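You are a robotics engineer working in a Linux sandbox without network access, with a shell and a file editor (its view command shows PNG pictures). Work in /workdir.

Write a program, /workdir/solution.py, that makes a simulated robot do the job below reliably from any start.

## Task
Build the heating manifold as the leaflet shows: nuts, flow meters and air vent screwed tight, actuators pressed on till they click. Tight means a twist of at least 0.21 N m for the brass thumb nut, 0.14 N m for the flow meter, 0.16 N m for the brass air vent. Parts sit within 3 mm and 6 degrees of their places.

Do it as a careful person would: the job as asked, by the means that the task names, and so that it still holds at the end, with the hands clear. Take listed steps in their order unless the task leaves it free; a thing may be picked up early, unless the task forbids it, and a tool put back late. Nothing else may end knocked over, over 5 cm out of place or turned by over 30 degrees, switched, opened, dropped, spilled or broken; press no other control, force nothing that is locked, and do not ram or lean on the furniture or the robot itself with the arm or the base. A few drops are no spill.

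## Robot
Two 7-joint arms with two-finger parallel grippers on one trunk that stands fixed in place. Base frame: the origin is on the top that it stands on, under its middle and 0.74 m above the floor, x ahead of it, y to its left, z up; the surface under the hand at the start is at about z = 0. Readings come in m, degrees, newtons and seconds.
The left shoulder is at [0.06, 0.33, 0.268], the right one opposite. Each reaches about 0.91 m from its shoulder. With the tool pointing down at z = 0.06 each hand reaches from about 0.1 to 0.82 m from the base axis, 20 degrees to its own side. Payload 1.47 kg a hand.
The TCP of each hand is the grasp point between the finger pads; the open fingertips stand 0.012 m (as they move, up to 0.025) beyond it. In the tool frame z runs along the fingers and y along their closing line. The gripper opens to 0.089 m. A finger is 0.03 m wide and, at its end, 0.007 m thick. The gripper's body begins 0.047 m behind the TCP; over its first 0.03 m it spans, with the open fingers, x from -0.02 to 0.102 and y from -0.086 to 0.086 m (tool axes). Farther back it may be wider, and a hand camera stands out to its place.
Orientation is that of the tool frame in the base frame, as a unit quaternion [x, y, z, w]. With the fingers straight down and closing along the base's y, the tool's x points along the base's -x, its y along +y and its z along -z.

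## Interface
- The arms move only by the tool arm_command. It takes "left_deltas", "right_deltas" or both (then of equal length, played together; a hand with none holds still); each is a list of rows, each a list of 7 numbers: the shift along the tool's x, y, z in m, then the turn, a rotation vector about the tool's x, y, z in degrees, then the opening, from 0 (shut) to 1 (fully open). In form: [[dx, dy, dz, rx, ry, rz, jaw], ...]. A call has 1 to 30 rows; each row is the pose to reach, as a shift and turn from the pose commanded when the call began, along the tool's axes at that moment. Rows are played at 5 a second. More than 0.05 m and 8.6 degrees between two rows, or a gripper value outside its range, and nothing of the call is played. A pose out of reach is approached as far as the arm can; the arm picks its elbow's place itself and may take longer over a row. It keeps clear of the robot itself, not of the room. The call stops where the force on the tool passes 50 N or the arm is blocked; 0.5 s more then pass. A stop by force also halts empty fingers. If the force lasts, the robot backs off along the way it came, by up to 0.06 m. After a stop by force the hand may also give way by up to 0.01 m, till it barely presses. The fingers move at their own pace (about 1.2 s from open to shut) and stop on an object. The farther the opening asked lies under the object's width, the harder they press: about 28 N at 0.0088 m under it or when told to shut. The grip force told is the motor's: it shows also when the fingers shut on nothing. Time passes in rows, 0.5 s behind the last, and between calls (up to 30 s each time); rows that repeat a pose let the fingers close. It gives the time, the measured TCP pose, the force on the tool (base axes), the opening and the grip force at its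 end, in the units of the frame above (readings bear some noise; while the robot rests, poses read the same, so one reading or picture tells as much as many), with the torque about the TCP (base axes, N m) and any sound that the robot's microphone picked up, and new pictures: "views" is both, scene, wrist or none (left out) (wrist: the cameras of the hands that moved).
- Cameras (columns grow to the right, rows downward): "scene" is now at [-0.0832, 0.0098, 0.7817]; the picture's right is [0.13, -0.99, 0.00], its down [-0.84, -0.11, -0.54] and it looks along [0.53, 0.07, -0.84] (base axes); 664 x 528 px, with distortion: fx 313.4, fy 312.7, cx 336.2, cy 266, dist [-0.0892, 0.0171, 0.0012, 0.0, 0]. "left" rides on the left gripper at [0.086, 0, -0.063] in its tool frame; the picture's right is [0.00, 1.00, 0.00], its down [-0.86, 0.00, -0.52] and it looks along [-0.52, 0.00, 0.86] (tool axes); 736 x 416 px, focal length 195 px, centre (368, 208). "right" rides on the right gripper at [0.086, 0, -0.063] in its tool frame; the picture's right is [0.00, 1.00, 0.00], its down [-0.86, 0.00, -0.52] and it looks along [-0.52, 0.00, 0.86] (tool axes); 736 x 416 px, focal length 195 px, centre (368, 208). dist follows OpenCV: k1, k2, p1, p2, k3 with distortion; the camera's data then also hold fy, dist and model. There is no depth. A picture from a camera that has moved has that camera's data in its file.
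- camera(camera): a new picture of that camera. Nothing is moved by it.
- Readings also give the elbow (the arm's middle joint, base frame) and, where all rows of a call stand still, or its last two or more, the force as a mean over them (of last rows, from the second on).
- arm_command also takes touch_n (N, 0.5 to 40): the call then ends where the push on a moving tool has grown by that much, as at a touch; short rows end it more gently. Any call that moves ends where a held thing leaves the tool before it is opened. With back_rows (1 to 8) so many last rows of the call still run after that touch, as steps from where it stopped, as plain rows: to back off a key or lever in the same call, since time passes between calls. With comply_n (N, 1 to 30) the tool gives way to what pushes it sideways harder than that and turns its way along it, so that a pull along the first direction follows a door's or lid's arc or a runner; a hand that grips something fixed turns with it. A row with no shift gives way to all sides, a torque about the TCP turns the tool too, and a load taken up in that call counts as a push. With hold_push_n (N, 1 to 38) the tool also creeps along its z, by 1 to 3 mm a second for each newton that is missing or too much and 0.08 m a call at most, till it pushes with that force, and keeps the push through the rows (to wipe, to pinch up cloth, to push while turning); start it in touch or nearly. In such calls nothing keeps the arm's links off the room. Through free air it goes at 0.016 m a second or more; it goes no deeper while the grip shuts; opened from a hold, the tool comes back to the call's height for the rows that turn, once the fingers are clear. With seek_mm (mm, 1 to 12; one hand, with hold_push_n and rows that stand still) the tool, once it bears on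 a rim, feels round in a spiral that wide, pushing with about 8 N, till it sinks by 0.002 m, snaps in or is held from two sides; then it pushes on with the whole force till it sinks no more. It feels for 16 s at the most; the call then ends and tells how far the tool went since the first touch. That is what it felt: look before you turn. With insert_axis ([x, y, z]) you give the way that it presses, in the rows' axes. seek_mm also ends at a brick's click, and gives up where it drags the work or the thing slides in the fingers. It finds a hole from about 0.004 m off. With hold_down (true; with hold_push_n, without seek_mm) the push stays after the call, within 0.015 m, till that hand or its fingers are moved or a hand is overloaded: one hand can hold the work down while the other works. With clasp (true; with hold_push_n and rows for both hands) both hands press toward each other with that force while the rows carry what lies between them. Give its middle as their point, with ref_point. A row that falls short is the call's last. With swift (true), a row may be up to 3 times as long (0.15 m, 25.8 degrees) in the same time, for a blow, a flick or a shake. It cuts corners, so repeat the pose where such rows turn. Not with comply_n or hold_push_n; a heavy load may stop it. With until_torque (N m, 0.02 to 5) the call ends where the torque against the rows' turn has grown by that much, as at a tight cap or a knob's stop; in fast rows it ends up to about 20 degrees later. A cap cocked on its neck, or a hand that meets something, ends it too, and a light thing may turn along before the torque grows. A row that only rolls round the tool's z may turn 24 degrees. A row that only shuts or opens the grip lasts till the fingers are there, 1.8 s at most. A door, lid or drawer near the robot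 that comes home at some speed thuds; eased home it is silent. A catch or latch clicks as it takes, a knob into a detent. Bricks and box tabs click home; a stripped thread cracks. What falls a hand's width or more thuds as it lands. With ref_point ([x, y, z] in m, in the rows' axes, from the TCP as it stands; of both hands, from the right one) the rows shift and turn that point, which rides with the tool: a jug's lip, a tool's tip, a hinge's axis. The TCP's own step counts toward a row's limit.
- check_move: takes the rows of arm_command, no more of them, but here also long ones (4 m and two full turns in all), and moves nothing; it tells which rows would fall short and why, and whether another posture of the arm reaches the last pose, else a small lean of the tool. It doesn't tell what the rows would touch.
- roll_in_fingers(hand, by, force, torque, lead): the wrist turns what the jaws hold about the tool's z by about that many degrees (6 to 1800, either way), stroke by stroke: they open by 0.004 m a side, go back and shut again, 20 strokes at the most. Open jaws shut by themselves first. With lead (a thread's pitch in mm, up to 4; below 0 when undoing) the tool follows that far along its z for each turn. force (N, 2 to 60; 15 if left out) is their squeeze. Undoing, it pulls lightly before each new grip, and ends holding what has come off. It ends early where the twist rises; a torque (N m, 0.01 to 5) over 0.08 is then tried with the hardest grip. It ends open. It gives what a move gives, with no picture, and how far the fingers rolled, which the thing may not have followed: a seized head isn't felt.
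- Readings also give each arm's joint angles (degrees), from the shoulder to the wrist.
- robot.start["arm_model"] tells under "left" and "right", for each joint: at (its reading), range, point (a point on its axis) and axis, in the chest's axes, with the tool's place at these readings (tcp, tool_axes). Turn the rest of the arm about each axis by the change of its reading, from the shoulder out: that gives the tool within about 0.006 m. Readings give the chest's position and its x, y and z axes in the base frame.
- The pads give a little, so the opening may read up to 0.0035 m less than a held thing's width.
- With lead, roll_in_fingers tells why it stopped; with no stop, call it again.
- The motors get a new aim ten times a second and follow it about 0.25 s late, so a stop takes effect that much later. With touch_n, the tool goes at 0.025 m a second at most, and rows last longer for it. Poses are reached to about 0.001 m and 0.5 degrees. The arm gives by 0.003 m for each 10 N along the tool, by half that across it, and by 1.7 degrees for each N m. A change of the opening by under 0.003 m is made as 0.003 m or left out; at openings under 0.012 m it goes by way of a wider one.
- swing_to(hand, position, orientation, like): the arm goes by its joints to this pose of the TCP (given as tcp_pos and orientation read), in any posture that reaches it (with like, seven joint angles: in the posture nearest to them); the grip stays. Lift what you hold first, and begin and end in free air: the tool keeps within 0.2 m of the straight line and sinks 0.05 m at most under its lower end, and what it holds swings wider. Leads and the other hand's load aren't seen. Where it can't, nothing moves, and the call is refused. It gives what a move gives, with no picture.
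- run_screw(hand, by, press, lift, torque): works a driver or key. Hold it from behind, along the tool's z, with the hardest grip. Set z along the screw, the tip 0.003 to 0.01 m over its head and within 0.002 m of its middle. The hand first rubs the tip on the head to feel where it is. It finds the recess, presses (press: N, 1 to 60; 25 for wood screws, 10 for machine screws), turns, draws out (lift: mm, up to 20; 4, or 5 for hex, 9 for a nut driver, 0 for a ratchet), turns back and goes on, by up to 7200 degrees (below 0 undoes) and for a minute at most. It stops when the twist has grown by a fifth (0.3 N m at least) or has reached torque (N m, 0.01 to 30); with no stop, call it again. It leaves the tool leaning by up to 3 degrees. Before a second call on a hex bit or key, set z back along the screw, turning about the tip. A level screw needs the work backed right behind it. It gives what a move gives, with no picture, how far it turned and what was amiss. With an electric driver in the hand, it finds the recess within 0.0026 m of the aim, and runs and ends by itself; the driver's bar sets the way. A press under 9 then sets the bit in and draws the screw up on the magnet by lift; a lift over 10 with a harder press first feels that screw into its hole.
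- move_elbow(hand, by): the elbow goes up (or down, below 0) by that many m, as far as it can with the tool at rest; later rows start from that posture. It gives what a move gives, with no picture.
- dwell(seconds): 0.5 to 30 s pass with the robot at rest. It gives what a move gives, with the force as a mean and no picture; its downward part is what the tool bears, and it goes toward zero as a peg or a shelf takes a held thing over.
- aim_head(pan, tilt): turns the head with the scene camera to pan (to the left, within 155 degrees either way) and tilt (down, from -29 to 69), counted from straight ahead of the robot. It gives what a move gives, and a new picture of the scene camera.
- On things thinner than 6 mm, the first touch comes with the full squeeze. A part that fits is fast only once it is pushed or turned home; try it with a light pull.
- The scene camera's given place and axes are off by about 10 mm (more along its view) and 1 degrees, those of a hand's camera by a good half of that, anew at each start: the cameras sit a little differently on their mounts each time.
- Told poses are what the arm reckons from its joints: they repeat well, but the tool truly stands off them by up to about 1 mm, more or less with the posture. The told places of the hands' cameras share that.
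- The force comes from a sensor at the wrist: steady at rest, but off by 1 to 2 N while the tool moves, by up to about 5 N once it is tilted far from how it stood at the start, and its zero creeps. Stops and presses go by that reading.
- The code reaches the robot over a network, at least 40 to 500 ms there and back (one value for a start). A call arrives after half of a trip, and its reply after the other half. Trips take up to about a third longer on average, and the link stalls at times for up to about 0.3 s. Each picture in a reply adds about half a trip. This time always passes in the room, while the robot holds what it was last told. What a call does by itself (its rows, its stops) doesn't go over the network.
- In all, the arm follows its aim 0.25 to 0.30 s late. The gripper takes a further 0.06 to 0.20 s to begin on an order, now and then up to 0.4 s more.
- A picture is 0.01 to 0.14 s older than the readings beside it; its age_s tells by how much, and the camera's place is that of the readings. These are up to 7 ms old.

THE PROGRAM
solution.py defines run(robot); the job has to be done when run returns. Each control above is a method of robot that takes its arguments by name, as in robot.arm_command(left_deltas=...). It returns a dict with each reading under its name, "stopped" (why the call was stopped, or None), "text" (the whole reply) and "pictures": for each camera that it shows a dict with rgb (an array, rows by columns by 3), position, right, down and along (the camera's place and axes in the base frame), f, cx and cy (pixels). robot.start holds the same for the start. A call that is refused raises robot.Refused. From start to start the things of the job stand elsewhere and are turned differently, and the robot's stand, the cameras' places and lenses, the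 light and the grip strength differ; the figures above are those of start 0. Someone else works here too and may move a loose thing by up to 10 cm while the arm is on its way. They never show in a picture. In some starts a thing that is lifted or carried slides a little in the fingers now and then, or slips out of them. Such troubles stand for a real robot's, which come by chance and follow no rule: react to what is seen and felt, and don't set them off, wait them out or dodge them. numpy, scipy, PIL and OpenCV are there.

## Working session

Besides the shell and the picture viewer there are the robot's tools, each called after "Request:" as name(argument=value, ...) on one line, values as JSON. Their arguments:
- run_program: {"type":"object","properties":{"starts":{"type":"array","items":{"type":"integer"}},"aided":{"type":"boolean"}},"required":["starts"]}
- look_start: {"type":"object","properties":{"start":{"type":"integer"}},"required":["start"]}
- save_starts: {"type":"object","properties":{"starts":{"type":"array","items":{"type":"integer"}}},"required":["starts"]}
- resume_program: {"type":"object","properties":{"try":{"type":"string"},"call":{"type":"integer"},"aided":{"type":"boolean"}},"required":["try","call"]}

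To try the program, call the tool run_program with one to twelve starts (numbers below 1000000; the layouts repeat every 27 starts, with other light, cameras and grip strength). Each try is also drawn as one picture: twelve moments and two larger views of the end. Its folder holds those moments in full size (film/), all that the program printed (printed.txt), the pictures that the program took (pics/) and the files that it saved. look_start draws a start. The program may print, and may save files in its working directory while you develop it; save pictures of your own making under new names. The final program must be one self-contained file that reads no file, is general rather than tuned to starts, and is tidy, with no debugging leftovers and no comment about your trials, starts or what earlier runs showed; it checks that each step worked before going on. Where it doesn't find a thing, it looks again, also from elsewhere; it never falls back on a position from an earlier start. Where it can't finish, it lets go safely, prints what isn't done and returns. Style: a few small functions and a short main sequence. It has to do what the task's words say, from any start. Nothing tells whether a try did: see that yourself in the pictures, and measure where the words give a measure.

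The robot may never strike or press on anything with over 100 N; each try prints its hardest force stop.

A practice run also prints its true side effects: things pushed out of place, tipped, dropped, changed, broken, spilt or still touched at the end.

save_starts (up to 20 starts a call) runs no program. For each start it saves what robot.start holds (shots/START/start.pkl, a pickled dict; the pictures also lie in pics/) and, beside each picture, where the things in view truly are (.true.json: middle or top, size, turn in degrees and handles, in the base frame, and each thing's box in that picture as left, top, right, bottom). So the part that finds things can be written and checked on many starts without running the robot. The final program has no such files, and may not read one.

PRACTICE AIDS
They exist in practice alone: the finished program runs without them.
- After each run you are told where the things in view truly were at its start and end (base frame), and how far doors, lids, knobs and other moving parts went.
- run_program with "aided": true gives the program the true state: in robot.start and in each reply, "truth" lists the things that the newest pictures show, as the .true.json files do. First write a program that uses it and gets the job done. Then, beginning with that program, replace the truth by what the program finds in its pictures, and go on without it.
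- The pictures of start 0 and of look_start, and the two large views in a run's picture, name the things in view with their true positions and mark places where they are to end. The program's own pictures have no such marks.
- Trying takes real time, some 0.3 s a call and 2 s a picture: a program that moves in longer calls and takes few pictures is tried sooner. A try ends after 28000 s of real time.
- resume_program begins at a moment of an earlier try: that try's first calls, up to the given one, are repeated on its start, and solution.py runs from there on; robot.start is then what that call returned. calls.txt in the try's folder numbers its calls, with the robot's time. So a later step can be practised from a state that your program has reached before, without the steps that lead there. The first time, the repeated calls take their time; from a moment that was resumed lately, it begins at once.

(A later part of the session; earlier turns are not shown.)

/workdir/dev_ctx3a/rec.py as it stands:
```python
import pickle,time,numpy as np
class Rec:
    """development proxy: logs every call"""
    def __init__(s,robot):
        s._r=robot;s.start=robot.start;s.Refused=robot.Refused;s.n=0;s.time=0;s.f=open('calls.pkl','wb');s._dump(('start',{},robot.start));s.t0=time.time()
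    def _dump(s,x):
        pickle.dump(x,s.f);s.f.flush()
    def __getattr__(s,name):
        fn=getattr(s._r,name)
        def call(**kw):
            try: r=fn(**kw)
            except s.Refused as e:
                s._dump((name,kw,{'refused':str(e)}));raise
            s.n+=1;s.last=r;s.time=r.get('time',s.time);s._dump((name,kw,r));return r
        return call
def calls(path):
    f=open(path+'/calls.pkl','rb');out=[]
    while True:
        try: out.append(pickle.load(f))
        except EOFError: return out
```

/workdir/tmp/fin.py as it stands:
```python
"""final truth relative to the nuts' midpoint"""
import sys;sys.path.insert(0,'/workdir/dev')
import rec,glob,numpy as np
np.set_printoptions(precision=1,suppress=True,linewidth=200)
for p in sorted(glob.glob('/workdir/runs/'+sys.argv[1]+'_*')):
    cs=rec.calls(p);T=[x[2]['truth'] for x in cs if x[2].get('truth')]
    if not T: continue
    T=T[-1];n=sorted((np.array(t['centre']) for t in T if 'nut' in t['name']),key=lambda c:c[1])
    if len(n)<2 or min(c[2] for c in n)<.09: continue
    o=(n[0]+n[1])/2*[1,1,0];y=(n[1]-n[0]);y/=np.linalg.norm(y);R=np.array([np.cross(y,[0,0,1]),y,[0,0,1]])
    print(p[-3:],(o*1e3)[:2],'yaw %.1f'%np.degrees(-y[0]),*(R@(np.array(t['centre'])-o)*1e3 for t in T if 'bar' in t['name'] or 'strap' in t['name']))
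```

Request:
run_program(starts=[137,139,142,143,144,145,146,149,151,154,155,157], aided=true)

```text
start 137: the program ran to its end; ended at 2120 s after 721 calls; force stops 0; side effects: none; picture: runs/024_start137/film.png
truly, at the start (base frame, m): red flow bar middle [0.426, 0.287, 0.051], turned -177.0 degrees; blue return bar middle [0.232, 0.181, 0.047], turned -160.0 degrees; clamp strap middle [0.219, 0.046, 0.013], turned 128.0 degrees; clamp strap middle [0.196, -0.147, 0.012], turned 92.0 degrees; red lock collar middle [0.391, -0.409, 0.016], turned 98.0 degrees; red lock collar middle [0.192, -0.309, 0.007], turned 33.0 degrees; red lock collar middle [0.23, -0.478, 0.016], turned 104.0 degrees; red thermometer middle [0.511, -0.474, 0.025], turned 20.0 degrees; blue thermometer middle [0.282, -0.392, 0.025], turned 159.0 degrees; brass thumb nut middle [0.238, -0.064, 0.016], turned -30.0 degrees; brass thumb nut middle [0.271, -0.292, 0.016], turned 83.0 degrees; flow meter middle [0.223, -0.206, 0.02], turned -164.0 degrees; flow meter middle [0.414, -0.514, 0.011], turned 139.0 degrees; flow meter middle [0.447, -0.486, 0.016], turned 4.0 degrees; brass air vent middle [0.536, -0.336, 0.024], turned -131.0 degrees; white actuator middle [0.445, -0.279, 0.03], turned 15.0 degrees
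truly, at the end (base frame, m): red flow bar middle [0.452, -0.05, 0.06], turned -90.0 degrees; blue return bar middle [0.364, -0.051, 0.06], turned -90.0 degrees; clamp strap middle [0.407, 0.038, 0.079], turned 90.0 degrees; clamp strap middle [0.408, -0.139, 0.079], turned 90.0 degrees; red lock collar middle [0.453, 0.0, 0.102], turned 98.0 degrees; red lock collar middle [0.452, -0.1, 0.102], turned -57.0 degrees; red lock collar middle [0.452, -0.05, 0.102], turned 103.0 degrees; red thermometer middle [0.453, -0.178, 0.094], turned 19.0 degrees; blue thermometer middle [0.365, -0.179, 0.094], turned 154.0 degrees; brass thumb nut middle [0.408, 0.038, 0.094], turned -64.0 degrees; brass thumb nut middle [0.408, -0.138, 0.094], turned 48.0 degrees; flow meter middle [0.452, -0.1, 0.112], turned 104.0 degrees; flow meter middle [0.452, 0.0, 0.112], turned 122.0 degrees; flow meter middle [0.452, -0.05, 0.112], turned -81.0 degrees; brass air vent middle [0.452, 0.078, 0.109], turned -79.0 degrees; white actuator middle [0.364, -0.101, 0.107], turned -50.0 degrees
The manifold is built.

start 139: the program ran to its end; ended at 2091 s after 757 calls; force stops 1, the hardest at 50 N; side effects: none; picture: runs/024_start139/film.png
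truly, at the start (base frame, m): red flow bar middle [0.358, 0.335, 0.051], turned 0.0 degrees; blue return bar middle [0.358, 0.245, 0.051], turned 0.0 degrees; clamp strap middle [0.147, -0.021, 0.012], turned 150.0 degrees; clamp strap middle [0.169, 0.118, 0.012], turned 87.0 degrees; red lock collar middle [0.429, -0.193, 0.016], turned 116.0 degrees; red lock collar middle [0.235, -0.081, 0.016], turned -62.0 degrees; red lock collar middle [0.16, -0.285, 0.016], turned -57.0 degrees; red thermometer middle [0.491, -0.424, 0.025], turned 60.0 degrees; blue thermometer middle [0.151, -0.221, 0.016], turned 77.0 degrees; brass thumb nut middle [0.215, 0.158, 0.016], turned 81.0 degrees; brass thumb nut middle [0.228, -0.135, 0.016], turned 96.0 degrees; flow meter middle [0.356, -0.218, 0.02], turned -24.0 degrees; flow meter middle [0.499, -0.271, 0.02], turned -29.0 degrees; flow meter middle [0.456, -0.308, 0.02], turned -13.0 degrees; brass air vent middle [0.311, -0.289, 0.024], turned -78.0 degrees; white actuator middle [0.527, -0.336, 0.03], turned 83.0 degrees
truly, at the end (base frame, m): red flow bar middle [0.403, 0.001, 0.06], turned -90.0 degrees; blue return bar middle [0.314, 0.001, 0.06], turned -90.0 degrees; clamp strap middle [0.358, -0.087, 0.079], turned 90.0 degrees; clamp strap middle [0.359, 0.089, 0.079], turned 91.0 degrees; red lock collar middle [0.404, 0.051, 0.102], turned 117.0 degrees; red lock collar middle [0.403, 0.001, 0.102], turned -111.0 degrees; red lock collar middle [0.404, -0.049, 0.102], turned -5.0 degrees; red thermometer middle [0.405, -0.127, 0.094], turned 54.0 degrees; blue thermometer middle [0.315, -0.126, 0.094], turned 72.0 degrees; brass thumb nut middle [0.358, -0.088, 0.094], turned 52.0 degrees; brass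 thumb nut middle [0.358, 0.088, 0.094], turned 58.0 degrees; flow meter middle [0.403, 0.051, 0.112], turned -97.0 degrees; flow meter middle [0.403, 0.001, 0.112], turned -98.0 degrees; flow meter middle [0.404, -0.049, 0.112], turned -95.0 degrees; brass air vent middle [0.402, 0.129, 0.109], turned -101.0 degrees; white actuator middle [0.314, 0.001, 0.107], turned -14.0 degrees
The manifold is built.

start 142: the program ran to its end; ended at 2111 s after 763 calls; force stops 0; side effects: none; picture: runs/024_start142/film.png
truly, at the start (base frame, m): red flow bar middle [0.433, 0.456, 0.047], turned -14.0 degrees; blue return bar middle [0.408, 0.295, 0.051], turned 0.0 degrees; clamp strap middle [0.245, 0.163, 0.017], turned 25.0 degrees; clamp strap middle [0.268, -0.035, 0.017], turned 0.0 degrees; red lock collar middle [0.462, -0.393, 0.011], turned -73.0 degrees; red lock collar middle [0.379, -0.228, 0.016], turned -40.0 degrees; red lock collar middle [0.208, -0.396, 0.007], turned -155.0 degrees; red thermometer middle [0.571, -0.231, 0.025], turned 139.0 degrees; blue thermometer middle [0.217, -0.088, 0.025], turned -110.0 degrees; brass thumb nut middle [0.221, 0.331, 0.016], turned 143.0 degrees; brass thumb nut middle [0.313, -0.371, 0.016], turned 80.0 degrees; flow meter middle [0.157, -0.064, 0.011], turned -27.0 degrees; flow meter middle [0.217, -0.299, 0.018], turned 113.0 degrees; flow meter middle [0.494, -0.165, 0.02], turned -109.0 degrees; brass air vent middle [0.544, -0.362, 0.025], turned -40.0 degrees; white actuator middle [0.4, -0.142, 0.03], turned 179.0 degrees
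truly, at the end (base frame, m): red flow bar middle [0.453, 0.051, 0.06], turned -90.0 degrees; blue return bar middle [0.364, 0.049, 0.06], turned -90.0 degrees; clamp strap middle [0.408, 0.138, 0.079], turned 91.0 degrees; clamp strap middle [0.41, -0.038, 0.079], turned -90.0 degrees; red lock collar middle [0.453, 0.05, 0.102], turned -33.0 degrees; red lock collar middle [0.453, 0.101, 0.102], turned -75.0 degrees; red lock collar middle [0.454, 0.002, 0.102], turned 122.0 degrees; red thermometer middle [0.455, -0.077, 0.094], turned 140.0 degrees; blue thermometer middle [0.364, -0.079, 0.094], turned -114.0 degrees; brass thumb nut middle [0.408, -0.038, 0.094], turned 112.0 degrees; brass thumb nut middle [0.408, 0.138, 0.094], turned 26.0 degrees; flow meter middle [0.453, 0.051, 0.112], turned -96.0 degrees; flow meter middle [0.454, 0.001, 0.112], turned -69.0 degrees; flow meter middle [0.453, 0.101, 0.112], turned -80.0 degrees; brass air vent middle [0.453, 0.179, 0.109], turned 12.0 degrees; white actuator middle [0.364, -0.001, 0.107], turned -56.0 degrees
The manifold is built.

start 143: the program ran to its end; ended at 2289 s after 790 calls; force stops 0; side effects: none; picture: runs/024_start143/film.png
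truly, at the start (base frame, m): red flow bar middle [0.363, 0.425, 0.048], turned -32.0 degrees; blue return bar middle [0.408, 0.295, 0.051], turned 0.0 degrees; clamp strap middle [0.4, 0.248, 0.017], turned -85.0 degrees; clamp strap middle [0.218, 0.076, 0.012], turned -57.0 degrees; red lock collar middle [0.215, -0.261, 0.016], turned -139.0 degrees; red lock collar middle [0.212, -0.199, 0.016], turned 90.0 degrees; red lock collar middle [0.508, -0.37, 0.016], turned 169.0 degrees; red thermometer middle [0.267, -0.173, 0.025], turned -13.0 degrees; blue thermometer middle [0.531, -0.313, 0.025], turned -108.0 degrees; brass thumb nut middle [0.196, 0.268, 0.009], turned 10.0 degrees; brass thumb nut middle [0.436, -0.15, 0.016], turned 108.0 degrees; flow meter middle [0.233, -0.1, 0.02], turned -65.0 degrees; flow meter middle [0.396, -0.336, 0.02], turned -29.0 degrees; brass air vent middle [0.321, -0.143, 0.024], turned -73.0 degrees; white actuator middle [0.304, -0.33, 0.03], turned -151.0 degrees; white actuator middle [0.436, -0.237, 0.03], turned 156.0 degrees
truly, at the end (base frame, m): red flow bar middle [0.452, 0.051, 0.06], turned -90.0 degrees; blue return bar middle [0.362, 0.049, 0.06], turned -90.0 degrees; clamp strap middle [0.408, 0.138, 0.079], turned -90.0 degrees; clamp strap middle [0.407, -0.038, 0.079], turned -90.0 degrees; red lock collar middle [0.453, 0.0, 0.102], turned -122.0 degrees; red lock collar middle [0.452, 0.05, 0.102], turned 113.0 degrees; red lock collar middle [0.453, 0.1, 0.102], turned 145.0 degrees; red thermometer middle [0.453, -0.077, 0.094], turned -17.0 degrees; blue thermometer middle [0.363, -0.079, 0.094], turned -107.0 degrees; brass thumb nut middle [0.408, -0.038, 0.094], turned -75.0 degrees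; brass thumb nut middle [0.407, 0.138, 0.094], turned 75.0 degrees; flow meter middle [0.452, 0.101, 0.112], turned -71.0 degrees; flow meter middle [0.453, 0.001, 0.112], turned -60.0 degrees; flow meter middle [0.452, 0.051, 0.112], turned -110.0 degrees; brass air vent middle [0.452, 0.179, 0.109], turned -92.0 degrees; white actuator middle [0.362, 0.049, 0.107], turned -13.0 degrees
The manifold is built.

start 144: the program ran to its end; ended at 2211 s after 817 calls; force stops 0; side effects: none; picture: runs/024_start144/film.png
truly, at the start (base frame, m): red flow bar middle [0.42, 0.417, 0.051], turned -179.0 degrees; blue return bar middle [0.408, 0.345, 0.051], turned 0.0 degrees; clamp strap middle [0.213, 0.189, 0.012], turned -43.0 degrees; clamp strap middle [0.205, -0.123, 0.012], turned -95.0 degrees; red lock collar middle [0.305, -0.118, 0.016], turned 158.0 degrees; red lock collar middle [0.514, -0.185, 0.016], turned 157.0 degrees; red lock collar middle [0.203, -0.229, 0.014], turned -168.0 degrees; red thermometer middle [0.301, -0.334, 0.016], turned -43.0 degrees; blue thermometer middle [0.49, -0.317, 0.025], turned 91.0 degrees; brass thumb nut middle [0.42, 0.492, 0.016], turned 150.0 degrees; brass thumb nut middle [0.464, -0.153, 0.016], turned 87.0 degrees; flow meter middle [0.461, -0.206, 0.02], turned 47.0 degrees; flow meter middle [0.217, -0.039, 0.018], turned 67.0 degrees; flow meter middle [0.348, -0.266, 0.02], turned -155.0 degrees; brass air vent middle [0.121, 0.058, 0.016], turned 5.0 degrees; white actuator middle [0.412, -0.202, 0.03], turned -54.0 degrees
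truly, at the end (base frame, m): red flow bar middle [0.453, 0.098, 0.06], turned -90.0 degrees; blue return bar middle [0.364, 0.101, 0.06], turned -90.0 degrees; clamp strap middle [0.407, 0.01, 0.079], turned -90.0 degrees; clamp strap middle [0.41, 0.189, 0.079], turned -90.0 degrees; red lock collar middle [0.454, 0.148, 0.102], turned 163.0 degrees; red lock collar middle [0.454, 0.098, 0.102], turned 137.0 degrees; red lock collar middle [0.452, 0.048, 0.102], turned 139.0 degrees; red thermometer middle [0.453, -0.029, 0.094], turned -42.0 degrees; blue thermometer middle [0.364, -0.027, 0.094], turned 96.0 degrees; brass thumb nut middle [0.408, 0.188, 0.094], turned 117.0 degrees; brass thumb nut middle [0.408, 0.012, 0.094], turned 57.0 degrees; flow meter middle [0.453, 0.098, 0.112], turned -74.0 degrees; flow meter middle [0.454, 0.148, 0.112], turned -100.0 degrees; flow meter middle [0.453, 0.048, 0.112], turned -98.0 degrees; brass air vent middle [0.454, 0.226, 0.109], turned 33.0 degrees; white actuator middle [0.364, 0.101, 0.107], turned -24.0 degrees
The manifold is built.

start 145: the program ran to its end; ended at 2289 s after 765 calls; force stops 0; side effects: none; picture: runs/024_start145/film.png
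truly, at the start (base frame, m): red flow bar middle [0.434, 0.428, 0.048], turned 22.0 degrees; blue return bar middle [0.408, 0.295, 0.051], turned 0.0 degrees; clamp strap middle [0.21, 0.157, 0.013], turned -17.0 degrees; clamp strap middle [0.243, -0.036, 0.014], turned -52.0 degrees; red lock collar middle [0.201, 0.054, 0.013], turned 79.0 degrees; red lock collar middle [0.216, -0.275, 0.016], turned -176.0 degrees; red lock collar middle [0.327, -0.133, 0.016], turned -74.0 degrees; red thermometer middle [0.53, -0.298, 0.025], turned 20.0 degrees; blue thermometer middle [0.34, -0.298, 0.025], turned 12.0 degrees; brass thumb nut middle [0.198, 0.298, 0.009], turned 132.0 degrees; brass thumb nut middle [0.226, -0.129, 0.016], turned -173.0 degrees; flow meter middle [0.329, -0.379, 0.017], turned -113.0 degrees; flow meter middle [0.389, -0.377, 0.017], turned -84.0 degrees; flow meter middle [0.481, -0.281, 0.02], turned -60.0 degrees; brass air vent middle [0.277, 0.085, 0.024], turned -92.0 degrees; white actuator middle [0.268, -0.206, 0.03], turned -162.0 degrees
truly, at the end (base frame, m): red flow bar middle [0.454, 0.051, 0.06], turned -90.0 degrees; blue return bar middle [0.364, 0.051, 0.06], turned -90.0 degrees; clamp strap middle [0.41, -0.037, 0.079], turned -90.0 degrees; clamp strap middle [0.408, 0.139, 0.079], turned -91.0 degrees; red lock collar middle [0.454, 0.05, 0.102], turned 118.0 degrees; red lock collar middle [0.454, 0.0, 0.102], turned -155.0 degrees; red lock collar middle [0.454, 0.102, 0.102], turned -73.0 degrees; red thermometer middle [0.455, -0.077, 0.094], turned 19.0 degrees; blue thermometer middle [0.364, -0.077, 0.094], turned 6.0 degrees; brass thumb nut middle [0.408, -0.038, 0.094], turned 60.0 degrees; brass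 thumb nut middle [0.408, 0.138, 0.094], turned 147.0 degrees; flow meter middle [0.454, 0.101, 0.112], turned -75.0 degrees; flow meter middle [0.454, 0.051, 0.112], turned -102.0 degrees; flow meter middle [0.454, 0.001, 0.112], turned -81.0 degrees; brass air vent middle [0.454, 0.179, 0.109], turned 100.0 degrees; white actuator middle [0.364, 0.101, 0.107], turned -84.0 degrees
The manifold is built.

start 146: the program ran to its end; ended at 1969 s after 718 calls; force stops 0; side effects: none; picture: runs/024_start146/film.png
truly, at the start (base frame, m): red flow bar middle [0.384, 0.354, 0.05], turned 22.0 degrees; blue return bar middle [0.358, 0.245, 0.051], turned 0.0 degrees; clamp strap middle [0.146, 0.186, 0.012], turned -20.0 degrees; clamp strap middle [0.205, -0.103, 0.017], turned -43.0 degrees; red lock collar middle [0.424, -0.212, 0.016], turned -70.0 degrees; red lock collar middle [0.348, -0.209, 0.016], turned -1.0 degrees; red lock collar middle [0.357, -0.349, 0.016], turned 93.0 degrees; red thermometer middle [0.162, -0.445, 0.016], turned 81.0 degrees; blue thermometer middle [0.39, -0.444, 0.016], turned 88.0 degrees; brass thumb nut middle [0.433, 0.195, 0.016], turned 175.0 degrees; brass thumb nut middle [0.174, -0.201, 0.016], turned 99.0 degrees; flow meter middle [0.167, 0.052, 0.02], turned 138.0 degrees; flow meter middle [0.248, -0.346, 0.02], turned -173.0 degrees; flow meter middle [0.345, -0.441, 0.016], turned -102.0 degrees; brass air vent middle [0.372, -0.267, 0.025], turned 51.0 degrees; white actuator middle [0.496, -0.365, 0.03], turned 73.0 degrees
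truly, at the end (base frame, m): red flow bar middle [0.403, 0.002, 0.06], turned -90.0 degrees; blue return bar middle [0.314, 0.001, 0.06], turned -90.0 degrees; clamp strap middle [0.359, -0.087, 0.079], turned -90.0 degrees; clamp strap middle [0.358, 0.09, 0.079], turned -90.0 degrees; red lock collar middle [0.404, 0.002, 0.102], turned -76.0 degrees; red lock collar middle [0.404, -0.048, 0.102], turned -6.0 degrees; red lock collar middle [0.403, 0.052, 0.102], turned 130.0 degrees; red thermometer middle [0.405, -0.126, 0.094], turned 73.0 degrees; blue thermometer middle [0.315, -0.127, 0.094], turned 90.0 degrees; brass thumb nut middle [0.358, 0.088, 0.094], turned 149.0 degrees; brass thumb nut middle [0.358, -0.088, 0.094], turned 65.0 degrees; flow meter middle [0.403, 0.002, 0.112], turned -141.0 degrees; flow meter middle [0.403, -0.048, 0.112], turned -57.0 degrees; flow meter middle [0.403, 0.052, 0.112], turned -75.0 degrees; brass air vent middle [0.403, 0.13, 0.109], turned -66.0 degrees; white actuator middle [0.314, 0.051, 0.107], turned -116.0 degrees
The manifold is built.

start 149: the program ran to its end; ended at 2411 s after 860 calls; force stops 0; side effects: none; picture: runs/024_start149/film.png
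truly, at the start (base frame, m): red flow bar middle [0.358, 0.335, 0.051], turned 0.0 degrees; blue return bar middle [0.321, 0.414, 0.047], turned -6.0 degrees; clamp strap middle [0.378, 0.226, 0.017], turned -150.0 degrees; clamp strap middle [0.163, 0.146, 0.012], turned -80.0 degrees; red lock collar middle [0.284, -0.279, 0.016], turned 52.0 degrees; red lock collar middle [0.287, -0.348, 0.016], turned -91.0 degrees; red lock collar middle [0.219, -0.108, 0.016], turned -15.0 degrees; blue thermometer middle [0.356, -0.266, 0.025], turned 160.0 degrees; brass thumb nut middle [0.206, 0.243, 0.016], turned 139.0 degrees; brass thumb nut middle [0.442, -0.191, 0.016], turned 88.0 degrees; flow meter middle [0.29, -0.215, 0.02], turned 165.0 degrees; flow meter middle [0.367, -0.212, 0.02], turned -91.0 degrees; flow meter middle [0.226, -0.246, 0.02], turned -145.0 degrees; brass air vent middle [0.484, -0.287, 0.025], turned -94.0 degrees; white actuator middle [0.375, -0.349, 0.03], turned 112.0 degrees; white actuator middle [0.519, -0.366, 0.03], turned -26.0 degrees
truly, at the end (base frame, m): red flow bar middle [0.403, 0.001, 0.06], turned -90.0 degrees; blue return bar middle [0.314, 0.0, 0.06], turned -90.0 degrees; clamp strap middle [0.359, 0.089, 0.079], turned -90.0 degrees; clamp strap middle [0.359, -0.088, 0.079], turned 90.0 degrees; red lock collar middle [0.404, 0.0, 0.102], turned 17.0 degrees; red lock collar middle [0.404, -0.049, 0.102], turned -125.0 degrees; red lock collar middle [0.404, 0.051, 0.102], turned -13.0 degrees; red thermometer middle [0.405, -0.128, 0.094], turned 80.0 degrees; blue thermometer middle [0.314, -0.128, 0.094], turned 157.0 degrees; brass thumb nut middle [0.358, -0.088, 0.094], turned 102.0 degrees; brass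 thumb nut middle [0.358, 0.088, 0.094], turned 88.0 degrees; flow meter middle [0.403, -0.049, 0.112], turned -61.0 degrees; flow meter middle [0.403, 0.001, 0.112], turned -67.0 degrees; flow meter middle [0.403, 0.051, 0.112], turned 114.0 degrees; brass air vent middle [0.403, 0.129, 0.109], turned -180.0 degrees; white actuator middle [0.314, 0.05, 0.107], turned -80.0 degrees
The manifold is built.

start 151: the program ran to its end; ended at 2777 s after 1037 calls; force stops 0; side effects: none; picture: runs/024_start151/film.png
truly, at the start (base frame, m): red flow bar middle [0.318, 0.486, 0.048], turned -39.0 degrees; blue return bar middle [0.358, 0.345, 0.051], turned 0.0 degrees; clamp strap middle [0.173, 0.196, 0.017], turned -162.0 degrees; clamp strap middle [0.234, 0.068, 0.017], turned -1.0 degrees; red lock collar middle [0.174, 0.025, 0.016], turned 35.0 degrees; red lock collar middle [0.3, -0.337, 0.013], turned -11.0 degrees; red lock collar middle [0.364, -0.266, 0.016], turned -75.0 degrees; red thermometer middle [0.395, -0.344, 0.012], turned -173.0 degrees; blue thermometer middle [0.366, -0.205, 0.025], turned 172.0 degrees; brass thumb nut middle [0.272, 0.291, 0.016], turned -22.0 degrees; brass thumb nut middle [0.23, -0.259, 0.016], turned 131.0 degrees; flow meter middle [0.477, -0.28, 0.02], turned 171.0 degrees; flow meter middle [0.149, -0.117, 0.015], turned -115.0 degrees; flow meter middle [0.21, -0.201, 0.02], turned -162.0 degrees; brass air vent middle [0.454, -0.347, 0.02], turned -89.0 degrees; white actuator middle [0.268, -0.096, 0.03], turned -37.0 degrees
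truly, at the end (base frame, m): red flow bar middle [0.405, 0.098, 0.06], turned -89.0 degrees; blue return bar middle [0.315, 0.096, 0.06], turned -89.0 degrees; clamp strap middle [0.36, 0.01, 0.084], turned -89.0 degrees; clamp strap middle [0.36, 0.186, 0.079], turned -89.0 degrees; red lock collar middle [0.405, 0.097, 0.102], turned -5.0 degrees; red lock collar middle [0.406, 0.048, 0.102], turned 40.0 degrees; red lock collar middle [0.405, 0.148, 0.102], turned -41.0 degrees; red thermometer middle [0.407, -0.03, 0.094], turned -163.0 degrees; blue thermometer middle [0.319, -0.032, 0.094], turned 171.0 degrees; brass thumb nut middle [0.358, 0.187, 0.094], turned -54.0 degrees; brass thumb nut middle [0.361, 0.011, 0.094], turned 101.0 degrees; flow meter middle [0.406, 0.048, 0.112], turned -120.0 degrees; flow meter middle [0.405, 0.148, 0.112], turned -118.0 degrees; flow meter middle [0.405, 0.098, 0.112], turned 81.0 degrees; brass air vent middle [0.404, 0.226, 0.109], turned -99.0 degrees; white actuator middle [0.315, 0.096, 0.107], turned -40.0 degrees
The manifold is built.

start 154: the program ran to its end; ended at 2305 s after 826 calls; force stops 0; side effects: none; picture: runs/024_start154/film.png
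truly, at the start (base frame, m): red flow bar middle [0.32, 0.383, 0.047], turned 175.0 degrees; blue return bar middle [0.34, 0.248, 0.05], turned 1.0 degrees; clamp strap middle [0.242, 0.035, 0.013], turned -75.0 degrees; clamp strap middle [0.203, -0.215, 0.013], turned 8.0 degrees; red lock collar middle [0.37, -0.301, 0.016], turned 113.0 degrees; red lock collar middle [0.543, -0.346, 0.016], turned 34.0 degrees; red lock collar middle [0.454, -0.44, 0.012], turned -139.0 degrees; red thermometer middle [0.484, -0.304, 0.027], turned -7.0 degrees; blue thermometer middle [0.528, -0.44, 0.016], turned -127.0 degrees; brass thumb nut middle [0.406, 0.319, 0.016], turned 7.0 degrees; brass thumb nut middle [0.221, -0.111, 0.016], turned -72.0 degrees; flow meter middle [0.197, -0.356, 0.016], turned -168.0 degrees; flow meter middle [0.45, -0.206, 0.02], turned -141.0 degrees; flow meter middle [0.405, -0.436, 0.016], turned -62.0 degrees; brass air vent middle [0.293, -0.029, 0.025], turned 68.0 degrees; white actuator middle [0.275, -0.254, 0.03], turned 43.0 degrees
truly, at the end (base frame, m): red flow bar middle [0.453, -0.001, 0.06], turned -90.0 degrees; blue return bar middle [0.364, -0.001, 0.06], turned -90.0 degrees; clamp strap middle [0.409, 0.087, 0.079], turned -90.0 degrees; clamp strap middle [0.409, -0.089, 0.079], turned 90.0 degrees; red lock collar middle [0.453, 0.049, 0.102], turned 112.0 degrees; red lock collar middle [0.453, -0.001, 0.102], turned 60.0 degrees; red lock collar middle [0.454, -0.051, 0.102], turned -88.0 degrees; red thermometer middle [0.454, -0.129, 0.094], turned 162.0 degrees; blue thermometer middle [0.364, -0.128, 0.094], turned -131.0 degrees; brass thumb nut middle [0.408, -0.088, 0.094], turned -31.0 degrees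; brass thumb nut middle [0.408, 0.088, 0.094], turned -103.0 degrees; flow meter middle [0.454, -0.051, 0.112], turned 67.0 degrees; flow meter middle [0.453, 0.049, 0.112], turned -95.0 degrees; flow meter middle [0.453, -0.001, 0.112], turned -50.0 degrees; brass air vent middle [0.452, 0.127, 0.109], turned -113.0 degrees; white actuator middle [0.364, -0.001, 0.107], turned -101.0 degrees
The manifold is built.

start 155: the program ran to its end; ended at 2194 s after 785 calls; force stops 0; side effects: none; picture: runs/024_start155/film.png
truly, at the start (base frame, m): red flow bar middle [0.39, 0.506, 0.048], turned 21.0 degrees; blue return bar middle [0.364, 0.381, 0.051], turned 172.0 degrees; clamp strap middle [0.153, 0.193, 0.013], turned -166.0 degrees; clamp strap middle [0.193, 0.022, 0.014], turned -62.0 degrees; red lock collar middle [0.45, -0.307, 0.016], turned -53.0 degrees; red lock collar middle [0.291, -0.243, 0.016], turned -99.0 degrees; red lock collar middle [0.383, -0.335, 0.013], turned -110.0 degrees; red thermometer middle [0.522, -0.259, 0.025], turned -39.0 degrees; blue thermometer middle [0.274, -0.342, 0.016], turned -60.0 degrees; brass thumb nut middle [0.4, 0.29, 0.016], turned -2.0 degrees; brass thumb nut middle [0.228, -0.169, 0.016], turned 57.0 degrees; flow meter middle [0.178, -0.218, 0.02], turned -64.0 degrees; flow meter middle [0.5, -0.155, 0.02], turned 171.0 degrees; flow meter middle [0.147, -0.164, 0.016], turned -158.0 degrees; brass air vent middle [0.428, -0.12, 0.037], turned -90.0 degrees; white actuator middle [0.363, -0.213, 0.03], turned -102.0 degrees
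truly, at the end (base frame, m): red flow bar middle [0.402, 0.101, 0.06], turned -90.0 degrees; blue return bar middle [0.314, 0.098, 0.06], turned -90.0 degrees; clamp strap middle [0.359, 0.011, 0.079], turned -90.0 degrees; clamp strap middle [0.359, 0.187, 0.079], turned -90.0 degrees; red lock collar middle [0.403, 0.1, 0.102], turned -57.0 degrees; red lock collar middle [0.403, 0.151, 0.102], turned -112.0 degrees; red lock collar middle [0.402, 0.051, 0.102], turned 27.0 degrees; red thermometer middle [0.403, -0.027, 0.094], turned -38.0 degrees; blue thermometer middle [0.314, -0.029, 0.094], turned -56.0 degrees; brass thumb nut middle [0.358, 0.188, 0.094], turned -33.0 degrees; brass thumb nut middle [0.358, 0.012, 0.094], turned 24.0 degrees; flow meter middle [0.402, 0.051, 0.112], turned 104.0 degrees; flow meter middle [0.402, 0.151, 0.112], turned -106.0 degrees; flow meter middle [0.402, 0.101, 0.112], turned 104.0 degrees; brass air vent middle [0.403, 0.229, 0.109], turned -79.0 degrees; white actuator middle [0.314, 0.148, 0.107], turned -172.0 degrees
The manifold is built.

start 157: the program ran to its end; ended at 2260 s after 762 calls; force stops 0; side effects: none; picture: runs/024_start157/film.png
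truly, at the start (base frame, m): red flow bar middle [0.45, 0.473, 0.047], turned -25.0 degrees; blue return bar middle [0.408, 0.295, 0.051], turned 0.0 degrees; clamp strap middle [0.211, 0.09, 0.017], turned 0.0 degrees; clamp strap middle [0.268, -0.035, 0.017], turned 0.0 degrees; red lock collar middle [0.367, -0.151, 0.016], turned -25.0 degrees; red lock collar middle [0.335, -0.396, 0.011], turned -62.0 degrees; red lock collar middle [0.449, -0.185, 0.016], turned -80.0 degrees; red thermometer middle [0.277, -0.359, 0.025], turned -20.0 degrees; blue thermometer middle [0.215, -0.224, 0.025], turned -97.0 degrees; brass thumb nut middle [0.287, 0.195, 0.016], turned -90.0 degrees; brass thumb nut middle [0.284, -0.158, 0.016], turned 85.0 degrees; flow meter middle [0.203, -0.374, 0.016], turned 80.0 degrees; flow meter middle [0.297, -0.286, 0.02], turned -93.0 degrees; flow meter middle [0.442, -0.254, 0.02], turned -168.0 degrees; brass air vent middle [0.535, -0.214, 0.025], turned -47.0 degrees; white actuator middle [0.393, -0.325, 0.03], turned -59.0 degrees
truly, at the end (base frame, m): red flow bar middle [0.454, 0.049, 0.06], turned -90.0 degrees; blue return bar middle [0.364, 0.05, 0.06], turned -90.0 degrees; clamp strap middle [0.41, 0.138, 0.079], turned 89.0 degrees; clamp strap middle [0.409, -0.038, 0.079], turned -91.0 degrees; red lock collar middle [0.453, 0.048, 0.102], turned -11.0 degrees; red lock collar middle [0.454, -0.002, 0.102], turned -78.0 degrees; red lock collar middle [0.455, 0.099, 0.102], turned -57.0 degrees; red thermometer middle [0.454, -0.079, 0.094], turned -21.0 degrees; blue thermometer middle [0.364, -0.077, 0.094], turned -99.0 degrees; brass thumb nut middle [0.408, -0.038, 0.094], turned -129.0 degrees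; brass thumb nut middle [0.408, 0.138, 0.094], turned 48.0 degrees; flow meter middle [0.454, 0.049, 0.112], turned 171.0 degrees; flow meter middle [0.454, 0.099, 0.112], turned -69.0 degrees; flow meter middle [0.454, -0.001, 0.112], turned -69.0 degrees; brass air vent middle [0.454, 0.177, 0.109], turned -151.0 degrees; white actuator middle [0.364, 0.05, 0.107], turned -77.0 degrees
The manifold is built.
```

```bash
cd /workdir; python3 tmp/fin.py 024; for d in runs/024_*; do echo "== $d"; grep -E "TROUBLE|STUCK|EXC|SLID|sought|gone|laid|push|short" $d/notes.txt | cut -c1-150; done
```

```text
137 [408. -50.] yaw -0.0 [44.  0. 60.] [-44.  -1.  60.] [-1. 88. 79.] [  0. -89.  79.]
139 [358.   0.] yaw -0.0 [45.  1. 60.] [-44.   1.  60.] [  0. -87.  79.] [ 1. 89. 79.]
142 [408.  50.] yaw -0.0 [45.  1. 60.] [-44.  -1.  60.] [ 0. 88. 79.] [  2. -88.  79.]
143 [407.5  50. ] yaw 0.3 [44.5  0.7 60. ] [-45.5  -0.7  60. ] [ 1. 88. 79.] [ -1. -88.  79.]
144 [408. 100.] yaw -0.0 [45. -2. 60.] [-44.   1.  60.] [ -1. -90.  79.] [ 2. 89. 79.]
145 [408.  50.] yaw -0.0 [46.  1. 60.] [-44.   1.  60.] [  2. -87.  79.] [ 0. 89. 79.]
146 [358.   0.] yaw -0.0 [45.  2. 60.] [-44.   1.  60.] [  1. -87.  79.] [ 0. 90. 79.]
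149 [358.   0.] yaw -0.0 [45.  1. 60.] [-44.   0.  60.] [ 1. 89. 79.] [  1. -88.  79.]
151 [359.5  99. ] yaw 1.0 [45.5 -1.8 60. ] [-44.5  -2.2  60. ] [ -1. -89.  84.] [ 2. 87. 79.]
154 [408.   0.] yaw -0.0 [45. -1. 60.] [-44.  -1.  60.] [ 1. 87. 79.] [  1. -89.  79.]
155 [358. 100.] yaw -0.0 [44.  1. 60.] [-44.  -2.  60.] [  1. -89.  79.] [ 1. 87. 79.]
157 [408.  50.] yaw -0.0 [46. -1. 60.] [-44.   0.  60.] [ 2. 88. 79.] [  1. -88.  79.]
== runs/024_start137
[96 261s] hold blue bar(362,-49,99|0){-0.3,-2.9,-1.2|0} 1.59 0.142 32 SLID [-0.05,-0.0,2.0] 0.384
[264 924s] hold meter(454,-1,140|0){0.0,-0.1,1.3|1} 1.01 0.165 20 SLID [-0.01,-0.0,2.0] 0.305
[442 1515s] laid down collar(243,-49,16|0)
[646 1986s] hold actuator(363,-99,133|0){0.1,-1.7,0.9|1} 1.14 0.276 42.1 SLID [0.0,0.0,1.0] 0.402
== runs/024_start139
[209 589s] short 0.393 width 16.9 28
[209 589s] TROUBLE the fingers did not close on the nut
[435 1431s] hold collar(235,-81,84|0){-0.3,0.1,-0.0|0} 1.49 0.223 31 SLID [-0.0,-0.0,2.0] 0.764
[470 1495s] laid down collar(193,-50,16|0)
[481 1513s] hold collar(194,-50,84|0){-0.1,-0.9,-0.8|0} 1.39 0.354 31 SLID [0.0,-0.0,1.0] 0.496
[617 1838s] hold actuator(527,-336,98|90){-1.4,0.1,-0.2|0} 1.28 0.314 40.7 SLID [-0.0,0.0,1.0] 0.411
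[675 1954s] hold actuator(270,-1,185|33){-0.5,-0.2,-10.8|12} 1.65 0.38 41 SLID [-1.41,-0.0,1.42] 0.386
== runs/024_start142
[300 1022s] hold meter(156,-65,76|97){0.5,0.7,-5.4|0} 0.855 0.118 25.6 SLID [0.0,0.0,6.0] 0.584
[428 1416s] laid down collar(244,-1,16|0)
[466 1491s] laid down collar(244,-1,16|0){-0.7,1.0,0.5|0}
== runs/024_start143
[210 610s] laid down nut(242,24,16|0)
[223 639s] hold nut(242,23,83|0){0.0,0.3,0.9|0} 1.62 0.338 27.1 SLID [0.0,0.0,1.0] 0.487
[592 1890s] hold actuator(270,-1,121|45) 1.42 0.294 41.2 SLID [-0.77,0.0,1.85] 0.404
[706 2132s] hold actuator(270,-1,163|45) 1.29 0.304 41.2 SLID [-1.41,-0.0,1.41] 0.544
[719 2156s] hold actuator(363,-1,134|0) 1.27 0.193 41.2 SLID [-0.0,-0.0,3.0] 1.01
[750 2224s] hold blue thermometer(362,-79,132|0){0.8,0.9,0.0|0} 1.56 0.357 36.1 SLID [-0.0,-0.0,1.0] 0.309
[772 2259s] hold red thermometer(452,-78,132|0){0.3,0.1,-0.0|1} 1.8 0.34 36.1 SLID [0.0,0.0,1.0] 0.323
== runs/024_start144
[88 223s] hold red bar(422,416,119|0){-2.1,1.0,-0.1|0} 1.89 0.0689 31.9 SLID [0.0,0.0,3.0] 0.407
[212 619s] hold nut(463,-153,84|0){0.1,0.3,-0.4|0} 1.64 0.242 27.2 SLID [0.0,0.0,1.0] 0.56
[346 1220s] laid down meter(243,-50,20|97){-25.9,10.7,-1.7|-3}
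[372 1266s] hold meter(270,11,121|48){0.2,1.6,1.3|0} 1.62 0.24 19.6 SLID [0.0,-0.0,1.0] 0.317
[408 1410s] short 0.654 width 19.2 30.6
[408 1410s] TROUBLE the fingers did not close on the collar
[430 1442s] hold collar(456,146,168|0){-0.2,-0.3,-0.2|0} 1.17 0.27 30.8 SLID [0.0,0.0,2.0] 0.575
[477 1525s] hold collar(211,-220,81|23){0.4,-0.2,-2.3|6} 0.857 0.262 31.5 SLID [-0.8,0.0,2.9] 1.49
[482 1537s] laid down collar(243,-50,16|0)
[492 1553s] hold collar(244,-51,84|0){-0.2,0.5,0.0|0} 1.46 0.361 30.8 SLID [-0.0,0.0,1.0] 0.443
[760 2129s] hold red thermometer(300,-334,83|0){0.9,-0.1,-0.0|0} 1.46 0.416 35.9 SLID [0.0,-0.0,1.0] 0.564
[791 2174s] hold blue thermometer(490,-316,92|0){0.1,0.2,-0.2|1} 1.46 0.459 35.5 SLID [0.0,0.0,1.0] 0.356
== runs/024_start145
[210 645s] hold nut(213,298,75|0){0.7,0.4,-2.2|17} 1.47 0.277 27.2 SLID [-1.2,-0.0,2.7] 0.462
[214 658s] laid down nut(243,-50,16|0)
[446 1541s] laid down collar(243,0,16|0)
[459 1571s] hold collar(243,1,83|0){-0.4,-0.8,0.3|0} 1.34 0.28 30 SLID [-0.01,-0.0,2.0] 0.592
[486 1626s] hold collar(225,-270,82|0){-1.1,-0.7,0.9|0} 1.03 0.285 30.8 SLID [-0.6,0.0,2.9] 1.08
== runs/024_start146
[149 320s] STUCK right [155.7,205.2,129.4] [47.8,13.2,32.2,127.5,-25.1,23.2,33.5] for [396.8,-86.0,148.4]
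[211 579s] hold nut(177,-191,82|0){0.7,-1.7,0.7|0} 1.61 0.251 28.1 SLID [-0.41,0.0,1.96] 0.613
[633 1828s] hold actuator(271,3,180|57){0.1,-1.0,-0.2|0} 1.69 0.272 41.4 SLID [-2.5,-0.0,1.6] 0.335
[641 1844s] hold actuator(271,3,178|56){0.3,-1.5,2.5|1} 1.66 0.327 41.4 SLID [0.0,-0.0,1.0] 0.347
[673 1900s] hold blue thermometer(390,-444,84|0){0.1,-0.8,-0.0|0} 1.62 0.402 35.5 SLID [-0.0,-0.0,1.0] 0.364
[696 1936s] hold red thermometer(178,-446,80|0){-0.0,-0.6,0.7|0} 1.04 0.324 35.9 SLID [0.41,0.0,0.91] 0.418
== runs/024_start149
[72 210s] laid down strap(192,50,17|0)
[106 269s] hold red bar(357,334,118|0){-1.1,0.5,-7.6|0} 1.12 0 31.9 SLID [0.0,-0.0,8.0] 0.628
[137 314s] hold strap(190,50,84|0){1.9,-0.6,-3.0|3} 1.82 0.23 19.9 SLID [0.0,-0.0,5.0] 0.433
[160 352s] TROUBLE the strap slipped
[234 500s] TROUBLE the nut slipped
[287 751s] hold nut(214,239,84|0){-0.1,0.5,0.2|0} 0.325 0.426 27.3 SLID [0.21,-0.0,0.98] 0.334
[474 1554s] hold collar(219,-108,84|0){0.1,0.3,-0.0|0} 1.44 0.45 30.9 SLID [-0.0,-0.0,1.0] 0.31
[617 1931s] TROUBLE the actuator slipped
[692 2091s] TROUBLE the actuator slipped
== runs/024_start151
[69 189s] TROUBLE the red bar slipped
[109 263s] short 0.358 width 58 69
[109 263s] TROUBLE the fingers did not close on the red bar
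[124 297s] short 0.301 width 58.8 69
[124 297s] TROUBLE the fingers did not close on the red bar
[139 325s] short 0.546 width 58.8 69
[139 325s] TROUBLE the fingers did not close on the red bar
[190 476s] short 1.05 width 58 69
[190 476s] TROUBLE the fingers did not close on the red bar
[205 505s] short 0.458 width 58 69
[205 505s] TROUBLE the fingers did not close on the red bar
[260 614s] TROUBLE the blue bar does not sit on its seat
[326 721s] short 13 width 36 20
[326 721s] TROUBLE the fingers did not close on the strap
[399 851s] hold nut(273,290,84|0){-0.8,1.2,-0.3|0} 1.49 0.139 27.5 SLID [-0.01,0.0,2.0] 1.03
[465 1313s] TROUBLE the meter slipped
[633 1868s] hold collar(364,-266,84|0){-0.5,0.2,0.2|0} 1.32 0.446 29.9 SLID [0.0,0.0,1.0] 0.338
[690 1974s] laid down collar(193,-26,16|0)
[803 2303s] hold actuator(290,-191,98|90) 1.48 0.323 41.1 SLID [0.0,0.0,1.0] 0.424
[863 2426s] hold actuator(262,-103,97|90){0.6,1.0,0.1|0} 1.41 0.279 41.1 SLID [-0.42,0.0,1.96] 0.353
[979 2653s] hold blue thermometer(366,-205,92|0){-0.0,0.4,0.1|0} 1.45 0.543 35.5 SLID [-0.0,-0.0,1.0] 0.366
[1016 2725s] hold red thermometer(408,-30,131|0){0.0,0.7,-0.3|1} 1.5 0.461 35.2 SLID [-0.72,0.0,1.86] 0.35
== runs/024_start154
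[73 215s] laid down actuator(243,124,30|90)
[198 431s] hold nut(222,-110,85|0){-1.0,-0.1,0.3|0} 1.65 0.425 27.3 SLID [0.0,0.0,1.0] 0.444
[336 1101s] hold meter(452,-3,139|0){0.5,0.7,0.2|6} 0.702 0.141 20 SLID [6.6,0.0,8.8] 0.326
[366 1153s] sought -3.01 [0.5,5.4]  | stopped in row 10 (left hand): it sank and bears again, or is held from two sides; the commanded pose is now 
[397 1291s] hold meter(330,-19,142|60){-0.2,0.7,2.6|-1} 1.69 0.239 25.9 SLID [-2.6,0.0,1.5] 0.391
[439 1458s] hold collar(370,-301,84|0){0.0,-0.4,-0.3|0} 1.42 0.379 30 SLID [0.0,0.0,1.0] 0.307
[456 1486s] gone red thermometer(485,-304,26|0){7.1,-20.1,0.6|90} [-1.23,-0.02]
[458 1493s] short 15.2 width 46.4 30.6
[458 1493s] TROUBLE the fingers did not close on the collar
[476 1519s] hold collar(544,-346,84|0){-0.7,-0.3,-0.8|0} 1.55 0.44 30.8 SLID [-0.0,-0.0,1.0] 0.372
[504 1572s] laid down collar(244,-126,16|0)
[517 1593s] hold collar(454,-50,168|0){-1.0,-0.2,0.0|0} 1.49 0.327 30 SLID [-0.0,-0.0,1.0] 0.388
[566 1681s] hold vent(269,1,112|49){-0.4,-0.1,-0.6|2} 1.51 0.358 30.8 SLID [-0.01,-0.0,2.0] 0.328
[660 1970s] hold actuator(270,0,126|33){0.1,-0.6,-0.4|0} 1.43 0.416 40.8 SLID [-0.57,0.0,1.92] 0.387
[756 2155s] hold blue thermometer(364,-129,133|0){-0.6,-0.5,0.4|0} 1.47 0.507 35.6 SLID [0.0,-0.0,1.0] 0.344
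[784 2208s] hold red thermometer(488,-303,89|93){1.0,-0.5,1.5|-3} 1.11 0.276 35.6 SLID [-1.7,-0.0,3.6] 0.48
[802 2248s] hold red thermometer(270,-7,135|55){0.5,0.1,-0.9|1} 1.44 0.33 35.9 SLID [-0.01,0.0,2.0] 0.382
== runs/024_start155
[142 319s] short 0.934 width 9.6 20
[142 319s] TROUBLE the fingers did not close on the strap
[162 352s] TROUBLE there is no room for the left hand
[169 368s] laid down strap(193,100,17|0)
[240 645s] hold nut(228,-168,84|0){0.2,-0.9,0.6|0} 1.61 0.328 27.6 SLID [0.0,0.0,2.0] 0.389
[326 1050s] STUCK left [174.3,-148.5,154.1] [42.3,11.2,35.8,118.4,-8.3,53.0,-72.5] for [270.0,23.1,136.8]
[335 1064s] hold meter(271,-14,146|53){0.4,1.0,2.1|2} 1.34 0.0762 25.6 SLID [-9.6,0.0,7.2] 0.492
[430 1431s] hold collar(291,-243,84|0){-0.3,-0.3,-0.1|0} 1.39 0.452 30.8 SLID [-0.0,0.0,1.0] 0.315
[457 1477s] hold collar(451,-306,84|0){0.3,0.3,-0.1|0} 1.37 0.353 30 SLID [-0.0,0.0,1.0] 0.317
[489 1535s] laid down collar(193,-75,16|0)
[577 1770s] hold actuator(271,-1,149|45){0.4,2.0,-0.3|4} 1.23 0.241 41.3 SLID [-2.7,0.0,6.5] 0.581
[737 2120s] hold red thermometer(522,-258,92|0){0.2,0.3,1.0|1} 1.59 0.473 36 SLID [-0.0,0.0,1.0] 0.402
== runs/024_start157
[174 397s] hold nut(284,-159,85|0){-0.1,-0.1,-0.7|0} 1.69 0.109 27.6 SLID [-0.0,-0.0,2.0] 1.18
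[305 1075s] laid down meter(244,101,40|0)
[356 1278s] laid down meter(316,-250,20|97)
[418 1483s] hold collar(449,-186,84|0){-0.0,0.4,0.0|0} 1.42 0.45 30.7 SLID [0.0,0.0,1.0] 0.329
[468 1583s] laid down collar(317,-175,16|0)
[478 1600s] hold collar(316,-174,83|0){0.0,0.1,-0.4|0} 1.47 0.372 30.5 SLID [0.0,-0.0,1.0] 0.333
[674 2089s] hold actuator(270,-2,160|45){-0.2,0.5,-0.0|0} 1.37 0.317 40.8 SLID [-1.1,0.0,2.8] 0.476
```

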